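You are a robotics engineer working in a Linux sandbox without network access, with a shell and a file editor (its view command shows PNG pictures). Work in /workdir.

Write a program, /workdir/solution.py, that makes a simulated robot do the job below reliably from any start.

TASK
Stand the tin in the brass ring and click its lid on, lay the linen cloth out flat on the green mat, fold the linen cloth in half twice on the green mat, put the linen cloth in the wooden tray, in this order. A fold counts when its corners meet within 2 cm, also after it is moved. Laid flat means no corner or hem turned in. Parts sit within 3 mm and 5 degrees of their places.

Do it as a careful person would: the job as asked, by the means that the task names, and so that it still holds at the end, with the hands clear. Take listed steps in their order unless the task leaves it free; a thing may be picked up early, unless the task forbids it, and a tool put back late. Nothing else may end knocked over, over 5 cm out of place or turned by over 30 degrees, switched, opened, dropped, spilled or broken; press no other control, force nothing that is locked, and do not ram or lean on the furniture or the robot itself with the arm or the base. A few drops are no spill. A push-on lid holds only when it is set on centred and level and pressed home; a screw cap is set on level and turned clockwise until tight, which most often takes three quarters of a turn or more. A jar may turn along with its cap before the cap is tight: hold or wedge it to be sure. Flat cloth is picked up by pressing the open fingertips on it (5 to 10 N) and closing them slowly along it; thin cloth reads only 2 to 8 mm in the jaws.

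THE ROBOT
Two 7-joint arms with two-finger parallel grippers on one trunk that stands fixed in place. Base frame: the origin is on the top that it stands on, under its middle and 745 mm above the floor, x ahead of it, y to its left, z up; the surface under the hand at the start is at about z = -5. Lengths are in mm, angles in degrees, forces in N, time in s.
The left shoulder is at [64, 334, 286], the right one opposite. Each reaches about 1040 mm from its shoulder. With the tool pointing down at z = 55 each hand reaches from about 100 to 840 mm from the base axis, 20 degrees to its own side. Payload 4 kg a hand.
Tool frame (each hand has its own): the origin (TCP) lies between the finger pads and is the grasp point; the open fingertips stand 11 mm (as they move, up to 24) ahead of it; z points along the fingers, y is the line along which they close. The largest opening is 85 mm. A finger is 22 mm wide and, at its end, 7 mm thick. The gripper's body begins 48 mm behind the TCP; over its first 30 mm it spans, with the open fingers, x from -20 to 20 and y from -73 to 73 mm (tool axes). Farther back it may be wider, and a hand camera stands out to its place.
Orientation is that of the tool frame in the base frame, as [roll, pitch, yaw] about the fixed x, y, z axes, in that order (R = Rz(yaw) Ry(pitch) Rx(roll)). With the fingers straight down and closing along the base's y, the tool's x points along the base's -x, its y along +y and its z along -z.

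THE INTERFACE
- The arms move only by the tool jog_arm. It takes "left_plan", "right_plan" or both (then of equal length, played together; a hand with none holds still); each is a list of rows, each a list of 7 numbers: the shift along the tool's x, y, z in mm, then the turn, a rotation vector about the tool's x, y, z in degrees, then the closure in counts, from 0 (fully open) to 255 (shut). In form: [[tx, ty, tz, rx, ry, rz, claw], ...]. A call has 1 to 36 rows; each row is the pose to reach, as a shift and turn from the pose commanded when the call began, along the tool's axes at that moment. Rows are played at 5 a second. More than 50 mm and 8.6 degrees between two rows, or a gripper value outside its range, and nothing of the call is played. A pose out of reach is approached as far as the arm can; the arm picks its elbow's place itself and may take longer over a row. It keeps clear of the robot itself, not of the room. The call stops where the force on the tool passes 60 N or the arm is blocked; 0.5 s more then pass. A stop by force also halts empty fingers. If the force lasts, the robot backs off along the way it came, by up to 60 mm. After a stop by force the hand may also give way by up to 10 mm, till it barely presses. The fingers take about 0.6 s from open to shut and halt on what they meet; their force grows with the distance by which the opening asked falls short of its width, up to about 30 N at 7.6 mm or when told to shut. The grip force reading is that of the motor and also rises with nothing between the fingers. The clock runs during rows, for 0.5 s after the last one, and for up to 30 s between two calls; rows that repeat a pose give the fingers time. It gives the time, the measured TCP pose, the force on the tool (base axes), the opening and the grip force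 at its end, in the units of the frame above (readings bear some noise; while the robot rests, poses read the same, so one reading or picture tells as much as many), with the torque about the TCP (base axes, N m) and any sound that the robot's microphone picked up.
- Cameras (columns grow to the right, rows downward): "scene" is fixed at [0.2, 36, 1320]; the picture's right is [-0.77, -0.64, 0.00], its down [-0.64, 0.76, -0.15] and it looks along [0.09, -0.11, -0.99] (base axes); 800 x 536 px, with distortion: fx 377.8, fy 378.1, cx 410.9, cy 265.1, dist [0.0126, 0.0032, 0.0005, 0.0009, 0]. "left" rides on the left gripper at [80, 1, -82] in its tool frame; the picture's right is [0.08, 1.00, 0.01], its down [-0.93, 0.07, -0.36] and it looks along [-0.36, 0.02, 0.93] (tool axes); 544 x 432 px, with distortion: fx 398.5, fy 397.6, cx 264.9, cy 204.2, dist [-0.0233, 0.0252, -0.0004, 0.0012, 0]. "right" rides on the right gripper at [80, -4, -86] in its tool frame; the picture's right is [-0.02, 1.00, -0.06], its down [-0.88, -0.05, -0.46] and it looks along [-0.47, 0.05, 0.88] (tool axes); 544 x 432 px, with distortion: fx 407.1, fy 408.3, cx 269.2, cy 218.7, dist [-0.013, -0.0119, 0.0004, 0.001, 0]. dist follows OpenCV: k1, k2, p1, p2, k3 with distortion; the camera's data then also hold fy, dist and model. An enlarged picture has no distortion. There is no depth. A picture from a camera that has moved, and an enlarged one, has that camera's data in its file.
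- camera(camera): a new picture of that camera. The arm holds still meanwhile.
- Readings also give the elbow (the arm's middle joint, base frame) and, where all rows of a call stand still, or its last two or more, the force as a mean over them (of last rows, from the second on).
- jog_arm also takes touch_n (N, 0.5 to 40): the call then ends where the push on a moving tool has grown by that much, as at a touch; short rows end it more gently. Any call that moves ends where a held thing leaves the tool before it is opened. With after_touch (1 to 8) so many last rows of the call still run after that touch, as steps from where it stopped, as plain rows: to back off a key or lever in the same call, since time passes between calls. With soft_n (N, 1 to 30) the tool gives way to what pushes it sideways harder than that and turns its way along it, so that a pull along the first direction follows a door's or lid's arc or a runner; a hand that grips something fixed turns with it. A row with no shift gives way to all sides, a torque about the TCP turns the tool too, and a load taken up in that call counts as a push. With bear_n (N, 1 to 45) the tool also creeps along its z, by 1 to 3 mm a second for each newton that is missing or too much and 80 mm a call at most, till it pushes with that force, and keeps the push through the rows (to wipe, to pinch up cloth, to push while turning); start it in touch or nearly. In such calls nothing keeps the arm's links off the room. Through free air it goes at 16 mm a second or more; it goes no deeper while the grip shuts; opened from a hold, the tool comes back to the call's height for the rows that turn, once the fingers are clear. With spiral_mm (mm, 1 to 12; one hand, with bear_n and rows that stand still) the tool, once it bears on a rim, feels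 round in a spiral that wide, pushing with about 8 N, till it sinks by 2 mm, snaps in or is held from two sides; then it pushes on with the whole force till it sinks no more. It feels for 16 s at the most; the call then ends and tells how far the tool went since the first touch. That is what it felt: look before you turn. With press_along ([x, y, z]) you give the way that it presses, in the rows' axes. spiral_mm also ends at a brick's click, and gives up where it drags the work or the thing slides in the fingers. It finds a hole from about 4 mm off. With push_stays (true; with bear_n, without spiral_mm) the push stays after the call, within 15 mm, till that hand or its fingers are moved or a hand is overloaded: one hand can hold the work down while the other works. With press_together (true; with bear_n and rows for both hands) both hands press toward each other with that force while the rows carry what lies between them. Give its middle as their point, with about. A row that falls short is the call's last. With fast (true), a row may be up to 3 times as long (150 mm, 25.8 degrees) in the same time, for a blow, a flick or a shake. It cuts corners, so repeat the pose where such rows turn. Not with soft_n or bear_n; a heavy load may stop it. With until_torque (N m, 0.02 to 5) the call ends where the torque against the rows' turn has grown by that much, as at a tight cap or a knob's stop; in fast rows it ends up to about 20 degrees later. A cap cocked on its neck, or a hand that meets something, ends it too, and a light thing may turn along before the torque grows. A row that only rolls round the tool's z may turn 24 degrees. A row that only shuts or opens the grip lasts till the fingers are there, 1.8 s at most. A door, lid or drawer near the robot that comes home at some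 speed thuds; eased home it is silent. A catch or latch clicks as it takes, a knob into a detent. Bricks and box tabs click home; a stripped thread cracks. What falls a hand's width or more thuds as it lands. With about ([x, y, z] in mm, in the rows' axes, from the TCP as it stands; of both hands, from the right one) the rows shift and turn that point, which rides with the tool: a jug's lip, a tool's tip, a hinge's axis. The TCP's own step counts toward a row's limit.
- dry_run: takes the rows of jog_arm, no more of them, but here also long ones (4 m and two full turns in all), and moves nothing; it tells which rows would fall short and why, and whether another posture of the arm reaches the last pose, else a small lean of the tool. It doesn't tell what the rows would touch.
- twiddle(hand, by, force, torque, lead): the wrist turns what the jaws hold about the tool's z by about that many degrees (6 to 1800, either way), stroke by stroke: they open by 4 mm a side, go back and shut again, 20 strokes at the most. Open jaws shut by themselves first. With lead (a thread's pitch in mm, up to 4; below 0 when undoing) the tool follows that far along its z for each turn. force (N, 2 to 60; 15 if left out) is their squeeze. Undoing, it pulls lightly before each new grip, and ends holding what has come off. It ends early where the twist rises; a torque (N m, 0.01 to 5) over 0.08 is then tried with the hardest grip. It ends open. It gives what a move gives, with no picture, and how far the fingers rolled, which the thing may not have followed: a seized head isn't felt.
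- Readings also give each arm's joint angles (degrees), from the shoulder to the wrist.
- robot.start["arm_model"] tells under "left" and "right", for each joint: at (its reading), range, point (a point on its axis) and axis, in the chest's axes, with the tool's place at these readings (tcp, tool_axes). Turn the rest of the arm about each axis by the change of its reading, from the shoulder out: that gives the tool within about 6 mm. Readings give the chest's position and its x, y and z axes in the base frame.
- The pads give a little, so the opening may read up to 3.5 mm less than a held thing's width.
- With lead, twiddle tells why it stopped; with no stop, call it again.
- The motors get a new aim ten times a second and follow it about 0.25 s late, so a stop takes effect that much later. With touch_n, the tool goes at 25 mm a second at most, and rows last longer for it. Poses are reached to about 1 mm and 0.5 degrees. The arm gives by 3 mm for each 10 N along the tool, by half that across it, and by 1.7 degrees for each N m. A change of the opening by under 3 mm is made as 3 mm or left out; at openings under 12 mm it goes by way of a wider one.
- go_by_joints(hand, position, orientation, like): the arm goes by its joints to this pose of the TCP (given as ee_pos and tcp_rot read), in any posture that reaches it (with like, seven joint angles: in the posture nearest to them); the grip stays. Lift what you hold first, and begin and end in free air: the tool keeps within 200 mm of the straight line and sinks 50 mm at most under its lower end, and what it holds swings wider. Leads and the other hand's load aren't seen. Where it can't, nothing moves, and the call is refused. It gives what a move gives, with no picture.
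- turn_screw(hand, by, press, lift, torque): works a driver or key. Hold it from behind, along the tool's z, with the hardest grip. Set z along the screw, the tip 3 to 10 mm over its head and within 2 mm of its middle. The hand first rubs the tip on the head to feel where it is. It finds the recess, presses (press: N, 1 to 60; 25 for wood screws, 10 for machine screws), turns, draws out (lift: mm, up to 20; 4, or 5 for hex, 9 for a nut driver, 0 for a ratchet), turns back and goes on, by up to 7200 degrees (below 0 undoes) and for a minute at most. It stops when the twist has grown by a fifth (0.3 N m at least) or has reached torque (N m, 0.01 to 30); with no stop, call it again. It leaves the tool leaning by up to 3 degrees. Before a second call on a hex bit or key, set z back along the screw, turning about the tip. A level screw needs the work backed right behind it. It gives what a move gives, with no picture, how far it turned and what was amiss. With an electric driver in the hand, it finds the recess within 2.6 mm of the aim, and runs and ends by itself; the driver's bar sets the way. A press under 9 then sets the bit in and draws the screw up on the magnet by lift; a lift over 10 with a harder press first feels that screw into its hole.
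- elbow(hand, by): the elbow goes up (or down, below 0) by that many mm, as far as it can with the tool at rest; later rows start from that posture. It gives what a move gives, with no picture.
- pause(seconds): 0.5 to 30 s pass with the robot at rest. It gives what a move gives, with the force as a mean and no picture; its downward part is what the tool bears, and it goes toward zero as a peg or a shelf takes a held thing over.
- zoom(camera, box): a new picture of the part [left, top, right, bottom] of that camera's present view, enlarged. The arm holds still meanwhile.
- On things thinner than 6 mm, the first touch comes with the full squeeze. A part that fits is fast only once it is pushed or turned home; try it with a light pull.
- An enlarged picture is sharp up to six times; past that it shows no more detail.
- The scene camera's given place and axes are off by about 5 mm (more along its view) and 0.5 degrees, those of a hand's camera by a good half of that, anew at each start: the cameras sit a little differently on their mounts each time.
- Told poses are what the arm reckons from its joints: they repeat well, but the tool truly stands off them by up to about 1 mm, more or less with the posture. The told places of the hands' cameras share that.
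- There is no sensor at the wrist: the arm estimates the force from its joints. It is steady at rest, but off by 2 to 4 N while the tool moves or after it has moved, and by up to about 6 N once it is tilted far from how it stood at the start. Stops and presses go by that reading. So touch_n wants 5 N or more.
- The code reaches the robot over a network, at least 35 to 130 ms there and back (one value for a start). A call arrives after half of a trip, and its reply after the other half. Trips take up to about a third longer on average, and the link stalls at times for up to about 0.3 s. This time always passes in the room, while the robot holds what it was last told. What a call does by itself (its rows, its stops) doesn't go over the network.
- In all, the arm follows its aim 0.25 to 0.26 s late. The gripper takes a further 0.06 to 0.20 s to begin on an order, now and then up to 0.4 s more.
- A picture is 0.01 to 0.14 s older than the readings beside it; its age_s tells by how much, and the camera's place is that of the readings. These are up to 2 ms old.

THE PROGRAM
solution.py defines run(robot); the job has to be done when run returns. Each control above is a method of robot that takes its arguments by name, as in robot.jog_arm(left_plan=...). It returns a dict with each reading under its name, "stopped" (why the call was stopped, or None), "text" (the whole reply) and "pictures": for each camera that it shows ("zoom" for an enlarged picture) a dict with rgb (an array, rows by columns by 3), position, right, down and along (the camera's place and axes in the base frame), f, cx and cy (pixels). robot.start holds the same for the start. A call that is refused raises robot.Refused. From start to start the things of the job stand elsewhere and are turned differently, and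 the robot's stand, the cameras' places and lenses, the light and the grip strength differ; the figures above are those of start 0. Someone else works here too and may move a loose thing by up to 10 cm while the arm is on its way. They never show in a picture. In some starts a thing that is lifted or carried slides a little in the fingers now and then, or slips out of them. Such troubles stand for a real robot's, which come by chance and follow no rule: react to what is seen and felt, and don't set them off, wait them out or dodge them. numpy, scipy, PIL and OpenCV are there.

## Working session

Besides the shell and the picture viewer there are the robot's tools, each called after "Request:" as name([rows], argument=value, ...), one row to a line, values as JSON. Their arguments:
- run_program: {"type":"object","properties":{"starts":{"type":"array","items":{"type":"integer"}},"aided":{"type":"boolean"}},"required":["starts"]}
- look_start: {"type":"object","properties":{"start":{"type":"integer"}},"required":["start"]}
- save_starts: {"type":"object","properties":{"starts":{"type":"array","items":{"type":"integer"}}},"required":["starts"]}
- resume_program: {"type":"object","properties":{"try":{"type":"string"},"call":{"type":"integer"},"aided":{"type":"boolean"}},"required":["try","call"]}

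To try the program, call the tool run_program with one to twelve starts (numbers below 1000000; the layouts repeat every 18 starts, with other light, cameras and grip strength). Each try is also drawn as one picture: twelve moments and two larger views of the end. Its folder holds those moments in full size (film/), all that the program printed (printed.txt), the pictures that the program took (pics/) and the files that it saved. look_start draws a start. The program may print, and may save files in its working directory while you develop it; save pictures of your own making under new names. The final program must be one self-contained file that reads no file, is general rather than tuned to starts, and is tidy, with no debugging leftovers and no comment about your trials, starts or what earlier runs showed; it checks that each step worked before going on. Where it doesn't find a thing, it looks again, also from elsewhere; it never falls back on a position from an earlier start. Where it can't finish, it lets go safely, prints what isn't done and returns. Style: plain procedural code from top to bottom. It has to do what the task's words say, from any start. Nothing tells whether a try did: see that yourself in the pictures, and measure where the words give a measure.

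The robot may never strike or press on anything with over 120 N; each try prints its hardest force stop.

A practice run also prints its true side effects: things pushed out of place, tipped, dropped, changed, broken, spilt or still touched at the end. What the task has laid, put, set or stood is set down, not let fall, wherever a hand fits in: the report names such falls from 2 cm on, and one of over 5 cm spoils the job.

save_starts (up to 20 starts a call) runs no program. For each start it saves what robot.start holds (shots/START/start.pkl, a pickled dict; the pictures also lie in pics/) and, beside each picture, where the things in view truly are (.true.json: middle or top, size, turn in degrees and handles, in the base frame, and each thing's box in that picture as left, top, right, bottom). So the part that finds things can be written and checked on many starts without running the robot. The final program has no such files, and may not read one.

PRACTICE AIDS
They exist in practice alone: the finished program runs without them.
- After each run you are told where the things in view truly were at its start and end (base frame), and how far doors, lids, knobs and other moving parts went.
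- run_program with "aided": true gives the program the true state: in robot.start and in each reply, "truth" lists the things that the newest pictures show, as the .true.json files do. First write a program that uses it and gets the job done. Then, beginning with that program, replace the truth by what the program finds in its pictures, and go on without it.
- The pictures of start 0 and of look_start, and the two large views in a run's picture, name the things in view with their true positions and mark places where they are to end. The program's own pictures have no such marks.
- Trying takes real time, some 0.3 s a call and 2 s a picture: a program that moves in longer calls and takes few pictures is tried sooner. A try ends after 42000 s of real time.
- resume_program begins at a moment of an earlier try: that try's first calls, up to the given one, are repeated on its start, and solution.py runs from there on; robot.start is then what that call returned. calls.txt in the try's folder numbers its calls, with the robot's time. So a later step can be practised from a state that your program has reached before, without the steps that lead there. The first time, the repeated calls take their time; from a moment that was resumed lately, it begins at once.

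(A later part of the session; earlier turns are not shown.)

View /workdir/out/m1.png

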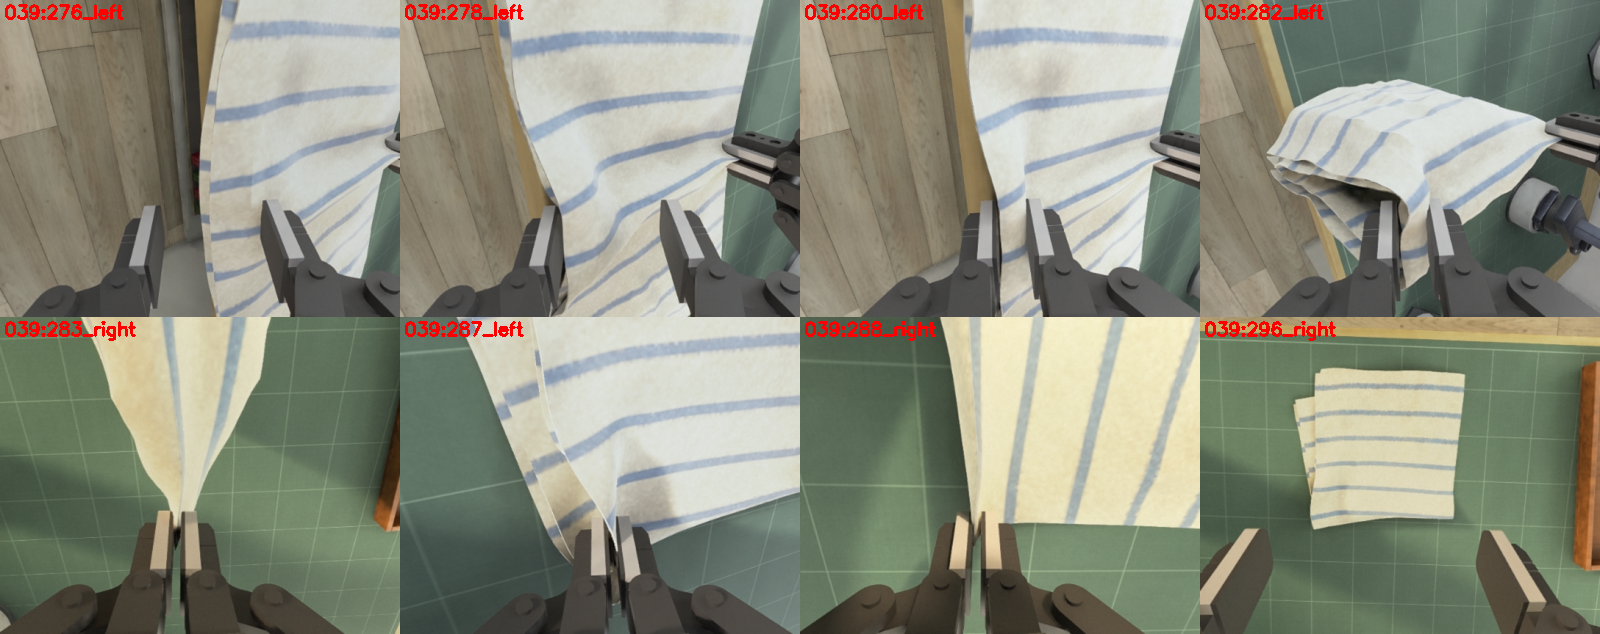

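```bash
cd /workdir; wc -l src/*.py; cat src/a_core.py
```

```text
  244 src/a_core.py
  258 src/b_vision.py
  241 src/c_tin.py
  134 src/d_clothsee.py
  390 src/e_cloth.py
   57 src/f_fold.py
   22 src/y_run.py
   63 src/z_dev.py
 1409 total
"""Stand the tin in the ring and click its lid on, spread the cloth, fold it twice and lay it in the tray.

A pose is an array [x, y, z, yaw, lean x, lean y, claw] in the base frame. The lean is the way and the
angle by which the fingers point off the vertical; the jaws close across the direction of the yaw.
On the table, `u` runs along the mat away from the tray and `v` across it toward its free front edge.
"""
import cv2
import numpy as np
from scipy import ndimage
from scipy.optimize import least_squares
from scipy.spatial.transform import Rotation

HANDS = ('left', 'right')
FOOT = {'left': np.array([60., 330.]), 'right': np.array([60., -330.])}
SHOULDER_Z, UPPER_ARM, FOREARM, WRIST_TO_TCP = 286., 421., 314.5, 309.5

S = {}  # what is known at present about the robot and the table


class GiveUp(Exception):
    """A step could not be brought to its end."""


class Mishap(Exception):
    """The cloth slipped or came to lie badly, so that the work on it has to begin again."""


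# ---------------------------------------------------------------- geometry

def length(v):
    return float(np.linalg.norm(v))


def unit(v):
    return np.asarray(v, float) / (length(v) + 1e-12)


def heading(v):
    return float(np.degrees(np.arctan2(v[1], v[0])))


def way(angle):
    return np.stack([np.cos(np.radians(angle)), np.sin(np.radians(angle))], -1)


def wrap(angle, period=360.):
    return (angle + period / 2) % period - period / 2


def cross(a, b):
    return a[..., 0] * b[..., 1] - a[..., 1] * b[..., 0]


def lifted(xy, z):
    xy = np.asarray(xy, float)
    return np.concatenate([xy, np.full(xy.shape[:-1] + (1,), z)], -1)


def spot(along, out):
    """The point that lies `along` the mat and `out` beyond its front edge."""
    return S['u'] * along + S['v'] * (S['front'] + out)


def tool_axes(q):
    turn = Rotation.from_rotvec([q[5], -q[4], 0], degrees=True) * Rotation.from_euler('z', q[3], degrees=True)
    return turn.as_matrix() @ np.diag([-1., 1., -1.])


def claw(opening):
    return float(np.clip((85 - opening) * 3, 0, 255))


def tip_ahead(opening):
    """How far the fingertips stand ahead of the TCP."""
    return float(np.interp(opening, [0, 20, 35, 50, 70, 85], [23.9, 23.7, 22.6, 20.6, 16.3, 11]))


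def tip_pose(xy, height, yaw, opening, lean=(0, 0)):
    """The pose with the fingertips round xy and their lowest edge at this height over the mat."""
    q = np.array([0, 0, 0, yaw, *lean, claw(opening)], float)
    axes = tool_axes(q)
    z = S['z0'] + height + 11 * abs(axes[2, 0]) + (opening / 2 + 7) * abs(axes[2, 1])
    q[:3] = lifted(xy, z) - axes[:, 2] * tip_ahead(opening)
    return q


def tip_place(q):
    return (q[:3] + tool_axes(q)[:, 2] * tip_ahead(85 - q[6] / 3))[:2]


def wrist(q):
    return q[:3] - WRIST_TO_TCP * tool_axes(q)[:, 2]


def middle_yaw(hand, xy):
    """The yaw at which the last joint is in the middle of its range."""
    return heading(np.asarray(xy[:2]) - FOOT[hand]) + 180


def posture(hand, q):
    """The joint angles for a pose with the elbow straight up, or None if it is out of reach."""
    w = wrist(q) - lifted(FOOT[hand], SHOULDER_Z)
    a, b, d = UPPER_ARM, FOREARM, length(w)
    if not a - b < d < a + b:
        return None
    elbow = 180 - np.degrees(np.arccos((a * a + b * b - d * d) / (2 * a * b)))
    shoulder = np.degrees(np.arctan2(length(w[:2]), w[2]) - np.arccos((a * a + d * d - b * b) / (2 * a * d)))
    forearm = Rotation.from_euler('ZY', [heading(w), shoulder + elbow], degrees=True)
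    rest = forearm.inv() * Rotation.from_matrix(tool_axes(q) @ np.diag([-1, -1, 1]))
    j5, j6, j7 = rest.as_euler('ZYZ', degrees=True)
    side = -1 if hand == 'left' else 1
    return np.array([side * heading(w), shoulder, 0, elbow, -side * j5, j6, -side * j7])


def in_reach(hand, q):
    j = posture(hand, q)
    return (j is not None and j[1] > -20 and 18 < j[3] < 142 and 8 < j[5] < 113 and abs(j[4]) < 150
            and abs(j[6]) < 168 and abs(q[3] - middle_yaw(hand, wrist(q))) < 185)


# ---------------------------------------------------------------- moving the arms

def pose(hand):
    """The measured pose, with the yaw unwound by the last joint and the claw as last ordered."""
    reply = S['reply']
    place = np.array(reply[hand + '_ee_pos'], float)
    axes = Rotation.from_euler('xyz', reply[hand + '_tcp_rot'], degrees=True).as_matrix()
    z = axes[:, 2]
    lean = unit(z[:2]) * np.degrees(np.arctan2(length(z[:2]), -z[2]))
    upright = Rotation.from_rotvec([lean[1], -lean[0], 0], degrees=True).as_matrix().T @ axes
    joints = reply[hand + '_joint angles']
    wound = (joints[6] + wrap(joints[4]) * np.cos(np.radians(joints[5]))) * (1 if hand == 'left' else -1)
    guess = middle_yaw(hand, place - WRIST_TO_TCP * z) - wound
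    return np.array([*place, guess + wrap(heading(-upright[:, 0]) - guess), *lean, S['claw'][hand]])


def opening(hand):
    return S['reply'][hand + '_width']


def changed(q, xy=None, height=None, rise=0, opening=None):
    """A copy of a pose, or of a hand's present pose, with some of its parts changed."""
    q = pose(q) if isinstance(q, str) else q.copy()
    if xy is not None:
        q[:2] = xy
    if height is not None:
        q[2] = S['z0'] + height
    if opening is not None:
        q[6] = claw(opening)
    q[2] += rise
    return q


def play(paths, **options):
    """Play a list of poses for one hand or both, a pose a row. Returns why it stopped early, or None."""
    count = max(map(len, paths.values()))
    begin = {hand: changed(hand, rise=-S['pressed'][hand]) for hand in paths}
    for first in range(0, count, 36):
        plans = {}
        for hand, path in paths.items():
            part = [path[min(k, len(path) - 1)] for k in range(first, min(count, first + 36))]
            back = tool_axes(begin[hand]).T
            plans[hand + '_plan'] = [
                np.r_[back @ (q - begin[hand])[:3],
                      Rotation.from_matrix(back @ tool_axes(q)).as_rotvec(degrees=True),
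                      np.clip(q[6], 0, 255)].tolist() for q in part]
            begin[hand] = part[-1]
            S['claw'][hand] = part[-1][6]
        S['reply'] = S['robot'].jog_arm(**plans, **options)
        log_reply()
        stopped = S['reply']['stopped']
        S['heard'] += str(S['reply'].get('heard', ''))
        for hand in paths:
            short = pose(hand)[2] - begin[hand][2]
            S['pressed'][hand] = short if .4 < short < 15 and not stopped and 'bear_n' not in options else 0
        if stopped:
            return stopped
    return None


def in_step(targets, step, turn):
    """Rows through the way points, such that the hands pass their way points together."""
    now = {hand: changed(hand, rise=-S['pressed'][hand]) for hand in targets[0]}
    paths = {hand: [] for hand in now}
    for target in targets:
        shifts = {hand: target[hand] - now[hand] for hand in now}
        rows = max(max(length(d[:3]) / step, (abs(d[3]) + length(d[4:6])) / turn) for d in shifts.values())
        rows = int(rows) + 1
        for hand in now:
            paths[hand] += [now[hand] + shifts[hand] * (k + 1) / rows for k in range(rows)]
        now = target
    return paths


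def move(hand, *points, step=35, **options):
    return play(in_step([{hand: q} for q in points], step, 7), **options)


def carry(targets, step=30):
    """Move through way points ({hand: pose} each) with rounded corners and gentle starts and stops."""
    paths = in_step(targets, step, 7)
    for hand, path in paths.items():
        padded = np.array([changed(hand, rise=-S['pressed'][hand])] * 4 + path + [path[-1]] * 4)
        paths[hand] = [padded[k:k + 5].mean(0) for k in range(len(padded) - 4)]
    if play(paths):
        raise Mishap('a move with the cloth was stopped')


def rise(hand, height=140):
    for _ in range(2):
        if pose(hand)[2] < S['z0'] + height - 15:
            move(hand, changed(hand, height=height))


def jump(hand, q):
    """Take an empty hand through free air to a pose, in the arm's standard posture."""
    joints = posture(hand, q)
    if joints is None:
        raise GiveUp('a pose is out of the %s arm\'s reach' % hand)
    rise(hand)
    angles = Rotation.from_matrix(tool_axes(q)).as_euler('xyz', degrees=True)
    try:
        S['reply'] = S['robot'].go_by_joints(hand=hand, position=q[:3].tolist(), orientation=angles.tolist(),
                                             like=joints.tolist())
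        log_reply()
    except S['robot'].Refused:
        log('   refused', hand, q.round(), sys.exc_info()[1])
        move(hand, q)
    if abs(S['claw'][hand] - q[6]) > 1:
        play({hand: [np.r_[pose(hand)[:6], q[6]]]})


def touch_down(hand, q, beyond=8, force=5):
    """Go down onto the pose, and a little beyond it, until something is felt."""
    return move(hand, changed(q, rise=-beyond), step=2, touch_n=force) is not None


def park(hand):
    xy = np.array([450., 400.]) if hand == 'left' else FOOT[hand] + way(heading(-S['u']) + 25) * 470
    middle = middle_yaw(hand, xy)
    if length(pose(hand)[:2] - xy) > 30:
        jump(hand, np.array([*xy, 230, np.clip(pose(hand)[3], middle - 90, middle + 90), 0, 0, 0]))
```

```bash
cd /workdir; cat src/e_cloth.py
```

```text
# ---------------------------------------------------------------- handling the cloth

PINCH = 42  # the opening from which the fingertips gather a ridge of cloth
HELD = .5  # the jaws read more than this with cloth in them
SIDE = {'left': 1, 'right': -1}
HAND_BALLS = np.array([[0, 0, -60, 48], [0, 35, -60, 32], [0, -35, -60, 32], [85, 0, -90, 32],
                       [55, 0, -160, 50], [0, 0, -250, 50]], float)


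def hand_balls(q):
    return q[:3] + HAND_BALLS[:, :3] @ tool_axes(q).T


def usable(hand, q):
    """Whether the arm reaches the pose with its hand clear of the trunk and of both arms' feet."""
    posts = np.array([[15, 0], FOOT['left'], FOOT['right']])
    gaps = np.linalg.norm(hand_balls(q)[:, None, :2] - posts, axis=-1) - HAND_BALLS[:, 3:]
    return gaps.min() > 58 and in_reach(hand, q)


def arms_apart(left, right):
    arms = [np.linspace(FOOT[hand], wrist(q)[:2], 25) for hand, q in zip(HANDS, (left, right))]
    gaps = np.linalg.norm(hand_balls(left)[:, None] - hand_balls(right), axis=-1) - HAND_BALLS[:, 3:] - HAND_BALLS[:, 3]
    return np.linalg.norm(arms[0][:, None] - arms[1], axis=-1).min() > 135 and gaps.min() > 25


def hold_pose(hand, xy, height, yaw, opening=0, lean=(0, 0)):
    """Like tip_pose, leaning toward the arm's foot or away from it as far as the reach asks."""
    outward = unit(xy - FOOT[hand])
    for slant in sorted(range(-25, 41), key=abs):
        q = tip_pose(xy, height, yaw, opening, lean + outward * slant)
        joints = posture(hand, q)
        if joints is not None and 24 < joints[3] < 140 and joints[5] < 111:
            break
    return q


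def pinch_poses(hand, xy, yaw, opening=PINCH):
    """The usable poses with both open fingertips on the mat, for this yaw and for the opposite one."""
    poses = []
    for angle in yaw + 180 * np.arange(-3, 4):
        if abs(angle - middle_yaw(hand, xy)) < 180:
            toward = way(angle) * np.sign(way(angle) @ (FOOT[hand] - xy)) * (1 if length(xy - FOOT[hand]) < 450 else -1)
            leaning = (tip_pose(xy, 0, angle, opening, toward * slant) for slant in range(0, 25, 3))
            poses.append(next((q for q in leaning if usable(hand, q) and in_reach(hand, changed(q, height=135))), None))
    return [q for q in poses if q is not None]


def pair(middle, axis, span, height, turns=(0, 0), lean=0):
    """Both hands shut, span apart along the axis, the left one at its head and leaning out by `lean`."""
    return {hand: hold_pose(hand, middle + SIDE[hand] * way(axis) * span / 2, height, axis + turn,
                            lean=-way(axis) * lean * (hand == 'left')) for hand, turn in zip(HANDS, turns)}


def set_down(goals):
    """Bring the fingertips down until they touch."""
    for hand in sorted(goals, reverse=True):
        jump(hand, changed(goals[hand], height=135))
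    play(in_step([{hand: changed(q, rise=up) for hand, q in goals.items()} for up in (40, 20, 8)], 25, 7))
    for hand, q in goals.items():
        touch_down(hand, q)


def gathering(hand, press=2.4):
    """Rows that press the open fingertips on the cloth and shut them along it."""
    wide = 85 - S['claw'][hand] / 3
    return [changed(hand, rise=tip_ahead(w) - tip_ahead(wide) - press, opening=w)
            for w in (wide, *np.linspace(wide, 13, 5), 0, 0)]


def pinch(goals):
    set_down(goals)
    log_hand('down', *goals)
    rows = {hand: gathering(hand) for hand in goals}
    play(rows)
    log_hand('pinch', *goals)
    if min(map(opening, goals)) < HELD:
        play({hand: rows[hand][::-1] for hand in goals})
        raise Mishap('the fingers got no cloth')


def check_held():
    if min(map(opening, HANDS)) < HELD:
        raise Mishap('the cloth slipped out of a hand')


def let_go(axis, gap=18):
    """Open both hands a little and draw them off the ends of the ridge that they held."""
    play({hand: [changed(hand, opening=gap)] * 2 for hand in HANDS})
    apart = {hand: changed(hand, pose(hand)[:2] + SIDE[hand] * way(axis) * 28, rise=16) for hand in HANDS}
    play(in_step([apart, {hand: changed(q, height=135) for hand, q in apart.items()}], 18, 7))


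def lift_off(hands=HANDS):
    play({hand: [changed(hand, rise=up) for up in (0, 3, 20, 50, 80, 110)] for hand in hands})


def drag_out(hand):
    """Hang the cloth from one hand and lay it down at full length at the place of work."""
    q = pose(hand)
    low, high = (150, 290) if hand == 'right' else (20, 220)
    yaw = np.clip(q[3], low, high)
    path = [(tip_place(q), max(q[2] - S['z0'], 50), q[3]), (spot(S['work'] - 40, -190), max(q[2], 150), yaw)]
    path += [(spot(S['work'] + along, out), height, yaw) for along, out, height in
             ((60, -160, 460), (290, -130, 460), (220, -135, 400), (-90, -160, 60), (-135, -160, 16))]
    carry([{hand: hold_pose(hand, *point)} for point in path], 38)
    play({hand: [changed(hand, opening=50)] * 2})
    S['crumpled'] = []


def put_down():
    """After a mishap, lay down on the mat what is still held."""
    for _ in range(3):
        holding = [hand for hand in HANDS if S['claw'][hand] > 240 and opening(hand) > HELD]
        log_hand('put down')
        for hand in HANDS:
            if hand not in holding[-1:] and S['claw'][hand] > 200:
                play({hand: [changed(hand, rise=3, opening=40)] * 2})
        for hand in HANDS:
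            if holding and hand != holding[-1]:
                park(hand)
        try:
            if holding:
                drag_out(holding[-1])
            return
        except Mishap:
            continue


def tray_room(xy):
    """How far a point lies outside the tray."""
    return -cv2.pointPolygonTest(np.float32(corners_of(*S['tray'])), tuple(map(float, xy)), True)


def fetch_cloth():
    """Find the cloth by its stripes, take it by the end that is nearest to the place of work and draw it there."""
    park('left')
    log_tag('heap')
    for place in (spot(S['end'], -380), spot(S['work'], -200), S['bay'][0], spot(S['end'] - 200, -380)):
        points = find_stripes(look_at(place, 500, -30), place)
        if points is not None and length(points.mean(0) - place) > 110:
            points = find_stripes(look_at(points.mean(0), 500, -30), points.mean(0))
        if points is not None:
            break
    else:
        raise GiveUp('the cloth was not found')
    middle = points.mean(0)
    goal = spot(S['work'] - 80, -100) + S['dice'].normal(size=2) * 60 * S['fetches']
    S['fetches'] += 1
    for xy in points[np.argsort(np.linalg.norm(points - goal, axis=1))][20::10]:
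        xy = xy + unit(middle - xy) * 14
        poses = pinch_poses('right', xy, heading(middle - xy))
        if poses and abs(tray_room(xy)) > 45:
            log('fetch', xy, middle); log_truth('linen cloth')
            pinch({'right': min(poses, key=lambda q: abs(q[3] - 220))})
            return drag_out('right')
    raise GiveUp('the cloth lies out of reach')


def grips_at(cloth, hand, tip, axis):
    """Pinches near a tip with both fingertips on the cloth, as (cost, pose); best is a ridge along the axis."""
    near = cloth['grid'][covered(cloth, circle(tip['at'], 70, 0)[:, :2]) & cloth['mask']]
    near = near[np.argsort(np.linalg.norm(near - tip['at'], axis=1))]
    prints = np.array([[x, y] for x in (-12, 12) for y in (-PINCH / 2 - 11, 0, PINCH / 2 + 11)])
    grips = []
    for turn in (0, 30, -30, 60, -60, 90):
        yaw = axis + turn
        fits = cloth['mask'][cells(cloth, near[:, None] + prints @ way(np.array([yaw, yaw + 90])))].all(1)
        xy = near[fits.argmax()]
        if fits.any() and min(tray_room(xy + way(yaw + 90) * y) for y in (-34, 0, 34)) > 17:
            grips += [(abs(turn) / 250 + length(xy - tip['at']) / 150 + length(q[4:6]) / 100, q)
                      for q in pinch_poses(hand, xy, yaw)]
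    return grips


def hem_likeness(cloth, a, b):
    """How far the outline between two tips runs straight, and along the stripes or across them (0 to 1)."""
    edge, count = cloth['edge'], len(cloth['edge'])
    run, first = min(((q['index'] - p['index']) % count, p['index']) for p, q in ((a, b), (b, a)))
    straight = np.clip((length(a['at'] - b['at']) / run - .8) / .15, 0, 1)
    return cloth['with the weave'][(first + np.arange(run)) % count].mean() * straight


def can_spread(goals, turn):
    """Whether the wrists can turn far enough for the whole way over the front edge and back."""
    return all(abs(q[3] + turn - middle_yaw(hand, spot(S['work'] + SIDE[hand] * 155, out))) < 160
               for hand, q in goals.items() for out in (70, -310))


def choose_pair(cloth):
    """Pinches at the two tips that most likely are the ends of one hem: (poses, whether it looks like a whole hem)."""
    def trust(tip):
        return (.25 + .75 * tip['corner']) * (.1 if any(length(xy - tip['at']) < 75 for xy in S['crumpled']) else 1)

    pairs = []
    for a in cloth['tips']:
        for b in cloth['tips']:
            apart = length(a['at'] - b['at'])
            if apart > 190:
                hem = hem_likeness(cloth, a, b)
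                whole = hem > .5 and 295 < apart < 365 and cloth['mask'].sum() > 55000
                score = (min(apart, 325) / 300 * (.5 + 1.5 * hem) + .9 * (trust(a) + trust(b))
                         - hem * max(apart - 360, 0) / 60 + .5 * whole * leads_inward(a['at'], b['at'], cloth['middle']))
                pairs.append((score + S['dice'].normal() * .05, whole, a, b))
    best = (-9, None, False)
    for score, whole, a, b in sorted(pairs, key=lambda entry: -entry[0]):
        axis = heading(a['at'] - b['at'])
        turn = wrap(heading(S['u']) - axis)
        if score - .4 < best[0] or abs(turn) > 135:
            continue
        right_grips = grips_at(cloth, 'right', b, axis)
        for left_cost, left in grips_at(cloth, 'left', a, axis):
            for right_cost, right in right_grips:
                goals = {'left': left, 'right': right}
                twist = abs(left[3] + turn - 135) + abs(right[3] + turn - 190)
                total = score - left_cost - right_cost - abs(turn) / 500 - twist / 3000
                if total > best[0] and can_spread(goals, turn) and arms_apart(left, right):
                    best = total, goals, whole and max(abs(wrap(q[3] - axis, 180)) for q in (left, right)) < 5
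                    log_pair = (round(score, 2), round(total, 2), uv(a['at']), uv(b['at']), a['corner'], b['corner'], turn, wrap(left[3] - axis, 180), wrap(right[3] - axis, 180))
    if best[1]: log('pair', *log_pair)  # dev
    return best[1:]


def leads_inward(left, right, body):
    """Whether the cloth's body is in front of the hands once they stand side by side along the mat."""
    return cross(left - right, body - right) < 0


def shake_out(cloth):
    """Take the cloth by one tip and lay it down anew."""
    options = [(tip['corner'] + length(tip['at'] - cloth['middle']) / 200 - cost + S['dice'].normal() * .1, hand, q)
               for tip in cloth['tips'] for hand in HANDS
               for cost, q in grips_at(cloth, hand, tip, heading(tip['at'] - cloth['middle']))]
    if not options:
        return fetch_cloth()
    _, hand, q = max(options, key=lambda option: option[0])
    log('shake', hand, q)
    if hand == 'left':
        park('right')
    pinch({hand: q})
    drag_out(hand)


def held_span():
    return length(tip_place(pose('left')) - tip_place(pose('right')))


def hang(goals):
    """Lift the cloth by two pinches and draw it gently taut between them. Returns their span and the hands' turns."""
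    def pull():
        return (np.array(S['reply']['right_ft_force']) - S['reply']['left_ft_force'])[:2] @ S['u']

    pinch(goals)
    left, right = tip_place(goals['left']), tip_place(goals['right'])
    middle, span, square = (left + right) / 2, length(left - right) - 8, heading(S['u'])
    axis = square - wrap(square - heading(left - right))
    turns = [goals[hand][3] - axis for hand in HANDS]
    air = spot(S['work'], -140)
    carry([pair(middle, axis, span, 40, turns)]
          + [pair(middle + (air - middle) * t, axis + (square - axis) * t, span, 130 + 210 * min(1, 1.5 * t), turns)
             for t in np.linspace(0, 1, 7)], 40)
    pulls = [pull()]
    while span < 400 and pulls[-1] < np.median(pulls[-6:-1] or pulls) + 4:
        check_held()
        span += 8
        play(in_step([pair(air, square, span, 340, turns)], 20, 7))
        pulls.append(pull())
    check_held()
    log('pulls', np.array(pulls))
    return held_span() - 10, turns


def smooth_ridges():
    """Set the fingertips on the mat and open them toward the rear, which strokes the pinched ridges out."""
    rows = {}
    for hand in HANDS:
        touch_down(hand, changed(hand, rise=-8))
    for hand in HANDS:
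        q = pose(hand)
        rows[hand] = [changed(q, q[:2] + w * (SIDE[hand] * S['u'] / 20 - S['v'] / 2), opening=w,
                              rise=tip_ahead(w) - tip_ahead(0) - 1.5) for w in (0, *np.linspace(13, PINCH + 3, 5))]
    play(rows)
    lift_off()


def lay_inward(span, turns, by_hem):
    """Let the cloth hang beyond the table's edge and draw it in over it, which wipes its trailing part flat."""
    square = heading(S['u'])
    along = max(S['work'], (corners_of(*S['tray']) @ S['u']).max() + span / 2 + 35)

    def at(out, height):
        return pair(spot(along, out), square, span, height, turns)

    last = next((out for out in range(-302, -150, 10) if all(usable(*entry) for entry in at(out, 8).items())), -150)
    rest, height = at(last, 8), 55 if by_hem or span > 330 else 110
    for hand, q in rest.items():
        for level in pinch_poses(hand, tip_place(q) - S['v'] * PINCH / 2, q[3]):
            if by_hem and abs(level[3] - q[3]) < 1:
                rest[hand] = tip_pose(tip_place(q), 8, q[3], 0, level[4:6])
    carry([at(70, 330), at(70, height + 15), at(-100, height), at(last + 10, height), at(last - 2, 25), rest], 30)
    check_held()
    S['crumpled'] = [] if by_hem else [tip_place(q) for q in rest.values()]
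    smooth_ridges() if by_hem else let_go(square, 36)


def lay_outward(span, turns):
    """Lay the cloth down toward the front and let go just past the table's edge, where the ridges fall out."""
    carry([pair(spot(S['work'], out), heading(S['u']), span, height, turns)
           for out, height in ((-305, 325), (-303, 300), (-235, 250), (-30, 45), (32, 14))], 26)
    S['crumpled'] = []
    let_go(heading(S['u']), 36)


def spread(cloth, goals, by_hem):
    """Hang the cloth from two points and lay it down. A held hem has to lead, or it would end folded back."""
    inward = leads_inward(tip_place(goals['left']), tip_place(goals['right']), cloth['middle'])
    span, turns = hang(goals)
    by_hem = by_hem and 275 < span < 330
    log('span', span, ('I' if inward else 'O') if by_hem else 'g')
    if by_hem and not inward:
        lay_outward(span, turns)
    else:
        lay_inward(span, turns, by_hem)


def slide(places, shift, widen=0):
    """Press the shut fingertips on the cloth at these places ({hand: xy}) and shift it along the mat."""
    yaw = heading(S['u'])
    ends = {hand: hold_pose(hand, xy + shift + SIDE[hand] * S['u'] * widen, 0, yaw) for hand, xy in places.items()}
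    begins = {hand: hold_pose(hand, xy, 115, yaw) for hand, xy in places.items()}
    leans = {hand: max(begins[hand][4:6], ends[hand][4:6], key=length) for hand in places}
    set_down({hand: tip_pose(xy, 0, yaw, 0, leans[hand]) for hand, xy in places.items()})
    play({hand: [changed(hand, rise=-1.5)] * 2 for hand in places})
    log_hand('pressing', *places)
    carry([{hand: changed(hand, pose(hand)[:2] + tip_place(ends[hand]) - xy, rise=-S['pressed'][hand])
            for hand, xy in places.items()}], 10)
    log_hand('slid', *places)
    lift_off(places)


def pull_back(cloth):
    """Slide a cloth that reaches over the front edge back onto the mat, by its rear corners if they are in order."""
    inner = cloth['grid'][grown(cloth['mask'], -17)]
    out = inner @ S['v'] - S['front']
    if not S['crumpled'] and cloth['mask'].sum() > 55000:
        left, right = [inner[np.argmax(inner @ (SIDE[hand] * S['u'] - S['v']))] for hand in HANDS]
        shift = spot(S['work'], min(-334, out.min() - 10)) - (left + right) / 2
        if length(left - right) > 190 and out.min() + shift @ S['v'] > -365:
            log('pull back', uv(left), uv(right), shift @ S['v'])
            return slide({'left': left, 'right': right}, shift, 2)
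    band = inner[out > out.max() - 25]
    left, right = band[np.argmax(band @ S['u'])], band[np.argmin(band @ S['u'])]
    log('pull in', uv(left), uv(right))
    slide({'left': left, 'right': right} if length(left - right) > 190 else {'right': band.mean(0)}, -110 * S['v'])


def flat_corners(cloth):
    """The corners of the cloth if it lies flat and wholly on the mat, else None."""
    corners, wavy, blunt = four_sides(cloth)
    sides = side_lengths(corners)
    skew = abs(length(corners[0] - corners[2]) - length(corners[1] - corners[3]))
    flat = wavy < 8 and blunt < 5.5 and sides.min() > 310 and np.ptp(sides) < 15 and skew < 20
    return corners if flat and cloth['hidden'].sum() < 15 else None


def lay_flat():
    for _ in range(12):
        try:
            cloth = look_at_cloth()
            if cloth is None:
                fetch_cloth()
                continue
            corners = flat_corners(cloth)
            if corners is not None:
                S['side'] = side_lengths(corners).mean()
                return corners
            in_front = cloth['edge'] @ S['v'] > S['front'] - 12
            if (cloth['hidden'] & ~in_front).mean() > .15 and cloth['mask'].sum() < 55000:
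                fetch_cloth()
            elif (cloth['hidden'] & in_front).sum() >= 15:
                pull_back(cloth)
            else:
                goals, by_hem = choose_pair(cloth)
                spread(cloth, goals, by_hem) if goals else shake_out(cloth)
        except Mishap as mishap:
            log('MISHAP', mishap)
            put_down()
    raise GiveUp('the cloth would not lie flat')
```

```bash
cd /workdir; cat src/f_fold.py src/y_run.py src/z_dev.py; cat dev/b.sh; cat dev/x12.py dev/x13.py; ls dev
```

```text
def across(corners):
    """The two pairs of opposite sides' middles; the pair that lies more along the mat comes first."""
    middles = (corners + np.roll(corners, -1, 0)) / 2
    return sorted((middles[[0, 2]], middles[[1, 3]]), key=lambda ends: -abs(unit(ends[0] - ends[1]) @ S['u']))


def fold_once(corners):
    """Lift the cloth by the middles of two opposite hems and draw it in over the table's edge, which smooths it."""
    right, left = sorted(across(corners)[0], key=lambda xy: xy @ S['u'])
    middle, axis, span, square = (left + right) / 2, heading(left - right), length(left - right) - 26, heading(S['u'])
    pinch({hand: min(pinch_poses(hand, middle + SIDE[hand] * way(axis) * span / 2, axis), key=lambda q: abs(q[3] - axis))
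           for hand in HANDS})
    half, span = S['side'] / 2, span - 2
    for turn in range(0, 31, 3):
        rest = spot(S['work'], -half * np.abs(way(turn)).sum() - 14)
        if abs(square + turn - 90 - middle_yaw('right', rest)) < 160:
            break
    outside, inside = spot(S['work'], 75), spot(S['work'], -110)
    carry([pair(middle, axis, span, 30), pair(middle + S['v'] * 30, square, span, half)], 25)
    check_held()
    carry([pair(outside, square, span, half), pair(outside, square, span, 25)], 25)
    carry([pair(inside + (rest - inside) * t, square + turn * t, span, 12 - 6 * t) for t in np.linspace(0, 1, 5)], 20)
    let_go(square + turn)
    log('FOLD1 turn', turn)
    return four_sides(look_at_cloth())[0]


def fold_again(corners):
    """Lift the folded cloth by the middles of its long sides and draw it in over the table's edge.

    The right hand raises the crease first, so that both layers arch where the left hand then gathers them.
    """
    crease, hems = sorted(across(corners)[1], key=lambda xy: xy @ S['v'])
    axis, square, half = heading(hems - crease), heading(S['u']), S['side'] / 2
    crease, hems = crease + way(axis) * 7, hems - way(axis) * 16
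    middle, span = (crease + hems) / 2, length(hems - crease)
    lean = 14
    left = tip_pose(hems, 0, axis, PINCH, -way(axis) * lean)
    pinch({'right': min(pinch_poses('right', crease, axis), key=lambda q: abs(q[3] - axis))})
    move('right', changed('right', rise=4), hold_pose('right', crease, 25, axis), step=8)
    jump('left', changed(left, left[:2] + way(axis) * 60, height=135))
    move('left', changed(left, left[:2] + way(axis) * 10, rise=45), changed(left, rise=25), changed(left, rise=8), step=20)
    log_peek('left')
    touch_down('left', left)
    play({'left': gathering('left')})
    log_hand('both layers'); log_peek('left')
    outside = spot(S['work'] + 40, 85)
    carry([pair(middle, axis, span, 30, lean=lean), pair(middle, axis, span, half - 5, lean=lean)], 16)
    check_held()
    carry([pair(middle + (outside - middle) * t, axis + (square - axis) * t, span, half - 5, lean=lean)
           for t in np.linspace(0, 1, 9)] + [pair(outside, square, span, 25, lean=lean)], 20)
    carry([pair(spot(S['work'] + 40, out), square, span, height, lean=lean) for out, height in ((-100, 14), (-half - 25, 8))], 20)
    let_go(square)
    log('FOLD2')
    return four_sides(look_at_cloth())[0]


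def wake_up(robot):
    S.update({'robot': robot, 'reply': robot.start, 'z0': 0., 'mount error': np.zeros(6), 'heard': '',
              'claw': {hand: claw(robot.start[hand + '_width']) for hand in HANDS},
              'pressed': {hand: 0 for hand in HANDS},
              'dice': np.random.default_rng(0), 'fetches': 0, 'crumpled': []})
    q = pose('right')
    S['mount'] = reframed(robot.start['pictures']['right'], -tool_axes(q).T @ q[:3], tool_axes(q).T)


def run(robot):
    robot = Counted(robot)  # dev
    wake_up(robot)
    survey_mat()
    calibrate_camera()
    survey_tray('ring')
    survey_edges()
    stand_tin_in_ring()
    click_lid_on()
    survey_tray('lid on the tin')
    S['work'] = max((corners_of(*S['tray']) @ S['u']).max() + 195, FOOT['right'] @ S['u'] - 50)
    log('WORK', S['work'])
    fold_again(fold_once(lay_flat()))
import sys, pickle, time, os
_log = open('log.txt', 'a') if not os.environ.get('OFFLINE') else sys.stdout
_t0 = time.time()
def log(*a):
    if not os.environ.get('QUIET'): print(*[np.round(x, 1).tolist() if isinstance(x, np.ndarray) else round(float(x), 2) if isinstance(x, (float, np.floating)) else x for x in a], file=_log, flush=True)
def log_reply():
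    r = S['reply']
    extra = {k: v for k, v in r.items() if not k.startswith(('left_', 'right_', 'chest')) and k not in ('text', 'clock', 'truth', 'pictures') and v and 'joints allow' not in k and not k.startswith('stopped in')}
    if extra and not (len(extra) == 1 and 'as much as was asked' in str(extra)): log('   !', r['clock'], str(extra)[:260])
def log_hand(tag, *hands):
    r = S['reply']
    for h in hands or HANDS:
        log(tag, h[0], 't', r['clock'], 'rt %.0f' % (time.time() - _t0), 'call', S['robot'].calls, pose(h), 'F', r[h + '_ft_force'], 'w', r[h + '_width'], r[h + '_grip_force'], 'J', np.round(r[h + '_joint angles']).astype(int).tolist())
def log_shot(shot, reply):
    S['n'] = S.get('n', 0) + 1
    S['truth'] = reply.get('truth', [])
    state = {k: v for k, v in S.items() if k not in ('robot', 'mount', 'reply')}
    state['mount'] = {k: v for k, v in S['mount'].items() if k != 'rgb'}; state['reply'] = {k: v for k, v in S['reply'].items() if k != 'pictures'}
    pickle.dump(dict(pic=shot, tag=S.get('tag', ''), S=state, call=S['robot'].calls, last=dict(truth=S['truth'])), open('snap%02d.pkl' % S['n'], 'wb'))
    log('  snap', S['n'], S.get('tag', ''), 'call', S['robot'].calls, 't', S['reply']['clock'])
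def log_tag(t): S['tag'] = t
def truth(name, key='centre'):
    for t in S.get('truth', []):
        if t['name'] == name and key in t: return t
def log_truth(*names):
    for n in names:
        t = truth(n)
        if t: log('    TRUE', n, {k: v for k, v in t.items() if k not in ('name', 'box', 'corners')})
class Counted:
    def __init__(self, robot): self.robot = robot; self.calls = 0; self.start = robot.start; self.Refused = robot.Refused
    def __getattr__(self, name):
        def call(**kw):
            self.calls += 1
            return getattr(self.robot, name)(**kw)
        return call
def resume(robot, path):
    S.update(pickle.load(open(path, 'rb'))['S']); S['robot'] = Counted(robot); S['n'] = 0
    r = S['reply'] = robot.start if 'left_width' in robot.start else S['robot'].pause(seconds=.5)
    S['claw'] = {h: (255 if r[h + '_width'] < 10 else claw(r[h + '_width'] - 12) if r[h + '_grip_force'] > 10 else claw(round(r[h + '_width']))) for h in HANDS}
    S['pressed'] = {h: 0 for h in HANDS}
def uv(p): return [round(float(np.dot(p[:2], S['u']) - S['work'])), round(float(np.dot(p[:2], S['v']) - S['front']))] + [round(z - S['z0']) for z in p[2:]]
def log_cloth(cloth):
    t = truth('linen cloth')
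    if t: log('CLOTH', t['lies_open'], 'top', round(t['top_z'] - S['z0']), [uv(p) for p in t['own_corners']])
    if cloth is not None:
        c, wavy, blunt = four_sides(cloth)
        log('   seen', side_lengths(c).round(), 'wavy %.1f blunt %.1f' % (wavy, blunt), 'hidden', cloth['hidden'].sum(), [uv(p) for p in c])
def log_peek(cam):
    S['truth'] = S['robot'].camera(camera=cam).get('truth', []); log_cloth(None)
def fake_state(robot, st):
    import json
    T = sum([json.load(open(f'/workdir/shots/{st}/pics/000_{c}.true.json'))['things'] for c in ('scene', 'left', 'right')], [])
    class R: start = pickle.load(open(f'/workdir/shots/{st}/start.pkl', 'rb'))
    wake_up(R); S['robot'] = Counted(robot); r = S['reply'] = S['robot'].pause(seconds=.5)
    S['claw'] = {h: claw(round(r[h + '_width'])) for h in HANDS}
    m = [t for t in T if t['name'] == 'green mat'][0]; t = T[0]; b = [t for t in T if t['name'] == 'wooden tray' and 'top' in t][0]
    u, v = way(m['yaw']), way(m['yaw'] - 90); c = np.array(m['top'][:2])
    S.update({'u': u, 'v': v, 'front': c @ v + 340, 'back': c @ v - 340, 'end': c @ u - 480, 'far end': c @ u + 480, 'z0': m['top'][2], 'tray': (np.array(t['centre'][:2]), t['yaw'], np.array(t['size'][:2])), 'bay': (np.array(b['top'][:2]), b['yaw'], np.array(b['size']))})
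    S['work'] = max((corners_of(*S['tray']) @ S['u']).max() + 195, FOOT['right'] @ S['u'] - 50)
def log_zoom(c, rad=230, z=0):
    if 'scene' not in S: S['scene'] = {k: v for k, v in S['robot'].camera(camera='scene')['pictures']['scene'].items() if k != 'rgb'}
    px = project(S['scene'], circle(c, rad, z)); lo = np.maximum(px.min(0), 0); hi = np.minimum(px.max(0), [800, 536])
    S['truth'] = S['robot'].zoom(camera='scene', box=[int(lo[0]), int(lo[1]), int(hi[0]), int(hi[1])]).get('truth', []); log_cloth(None)
#!/bin/sh
# usage: b.sh xN state args
cd /workdir; (cat src/*.py; echo "STATE='/workdir/runs/$2.pkl'; ARGS=($3,)"; cat dev/$1.py dev/guard.py) > solution.py
def state(tag, cam='left'):
    S['truth'] = S['robot'].camera(camera=cam).get('truth', [])
    t = truth('linen cloth'); P = np.array(t['own_corners'])
    r = S['reply']; log(tag, 'call', S['robot'].calls, [(r[h + '_width'], r[h + '_grip_force']) for h in HANDS], 'top', round(t['top_z'] - S['z0']), t['lies_open'], [uv(p) for p in P], 'GAP %.0f' % np.linalg.norm(P[:, None] - P, axis=-1).max())
def feel_edge():
    yaw = heading(S['u']) + 90
    q = hold_pose('left', spot(S['work'] + 40, 62), -12, yaw)
    jump('left', changed(q, height=135)); move('left', q)
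    log(move('left', changed(q, q[:2] - S['v'] * 55), step=2, touch_n=5))
    S['edge'] = tip_place(pose('left')) @ S['v'] - S['front'] - 11; log('edge', S['edge']); log_hand('edge', 'left')
    move('left', q, changed(q, height=135))
def fold1(corners, over):
    right, left = sorted(across(corners)[0], key=lambda xy: xy @ S['u'])
    middle, axis, span, square = (left + right) / 2, heading(left - right), length(left - right) - 26, heading(S['u'])
    pinch({hand: min(pinch_poses(hand, middle + SIDE[hand] * way(axis) * span / 2, axis), key=lambda q: abs(q[3] - axis)) for hand in HANDS})
    half, span = S['side'] / 2, span - 2
    outside = spot(S['work'], 75)
    carry([pair(middle, axis, span, 30), pair(middle + S['v'] * 30, square, span, half)], 25)
    carry([pair(outside, square, span, half), pair(outside, square, span, 25)], 25)
    carry([pair(spot(S['work'], out), square, span, h) for out, h in ((-60, 12), (S['edge'] + over - half + 20, 6))], 20)
    state('f1 laid')
    let_go(square)
    return four_sides(look_at_cloth())[0]
def run(robot):
    resume(robot, STATE)
    c = four_sides(find_cloth(pickle.load(open(STATE, 'rb'))['pic'], spot(S['work'], -175)))[0]; S['side'] = side_lengths(c).mean()
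    feel_edge()
    fold1(c, 13)
    jump('right', tip_pose(spot(S['work'] - 260, 25), 30, heading(S['u']), 85, S['u'] * 30)); state('side', 'right')
    look_at_cloth()
def state(tag, cam='left'):
    S['truth'] = S['robot'].camera(camera=cam).get('truth', [])
    t = truth('linen cloth'); P = np.array(t['own_corners'])
    r = S['reply']; log(tag, 'call', S['robot'].calls, [(r[h + '_width'], r[h + '_grip_force']) for h in HANDS], 'top', round(t['top_z'] - S['z0']), t['lies_open'], [uv(p) for p in P], 'GAP %.0f' % np.linalg.norm(P[:, None] - P, axis=-1).max())
def scoop_pose(along, out, z, w, lean):
    q = np.array([0, 0, 0, heading(S['u']), *(-S['v'] * lean), claw(w)]); axes = tool_axes(q)
    q[:3] = lifted(spot(along, S['edge'] + out), S['z0'] + z) + axes[:, 1] * w / 2 - axes[:, 2] * tip_ahead(w)
    return q
def fold2(corners, lean, offset, end_lean, end_yaw, end_pitch):
    crease, hems = sorted(across(corners)[1], key=lambda xy: xy @ S['v'])
    square, half = heading(S['u']), S['side'] / 2
    crease = crease + S['v'] * 9; along = hems @ S['u'] + offset
    pinch({'right': tip_pose(crease, 0, square + 90, PINCH)})
    path = [scoop_pose(along, *p, lean) for p in ((40, 110, 44), (32, -18, 44), (2.5, -18, 44), (2.5, 1, 44), (0, 5, 44), (-3, 7, 44))]
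    jump('left', path[0]); move('left', path[1]); state('before')
    move('left', *path[2:], step=5); state('under')
    play({'left': [scoop_pose(along, -3, 7, w, lean) for w in (36, 28, 20, 13, 0, 0)]}); state('shut'); log_hand('shut')
    hems = tip_place(pose('left')); axis = square + wrap(heading(hems - crease) - square)
    middle, span = (crease + hems) / 2, length(hems - crease)
    def both(middle, a, height, t):
        return {'left': hold_pose('left', middle + way(a) * span / 2, height + 8 * (1 - t), a + 90 + end_yaw * t, 0, -way(a) * (lean + (end_lean - lean) * t) + way(a + 90) * end_pitch * t),
                'right': hold_pose('right', middle - way(a) * span / 2, height, a + 180)}
    outside = spot(S['work'] + 10, 85)
    carry([both(middle, axis, 30, 0), both(middle, axis, half - 5, 0)], 16)
    state('hung'); state('hung', 'right')
    carry([both(middle + (outside - middle) * t, axis + (square - axis) * t, half - 5, t) for t in np.linspace(0, 1, 9)] + [both(outside, square, 25, 1)], 20)
    carry([both(spot(S['work'], out), square, height, 1) for out, height in ((-100, 14), (-half - 15, 8))], 20)
    state('laid'); state('laid', 'right'); log_hand('laid')
    let_go(square); park('left')
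    look_at(spot(S['work'], -110), 330); state('end', 'scene')
def run(robot):
    resume(robot, STATE)
    c = four_sides(find_cloth(pickle.load(open(STATE, 'rb'))['pic'], spot(S['work'], -175)))[0]
    fold2(c, *ARGS)
aid.py
b.sh
base.py
cl.py
cl2.py
cl_view.py
e1.py
e10.py
e11.py
e12.py
e13.py
e14.py
e15.py
e16.py
e2.py
e3.py
e4.py
e5.py
e6.py
e7.py
e8.py
e9.py
geo.py
geo2.py
guard.py
lib.py
mont.py
multi.py
raw.py
sh2.py
show.py
snaps.py
sum.sh
t1.py
t10.py
t2.py
t3.py
t4.py
t5.py
t6.py
t7.py
t8.py
t9.py
vis.py
x1.py
x10.py
x11.py
x12.py
x13.py
x2.py
x3.py
x4.py
x5.py
x6.py
x7.py
x8.py
x9.py
```

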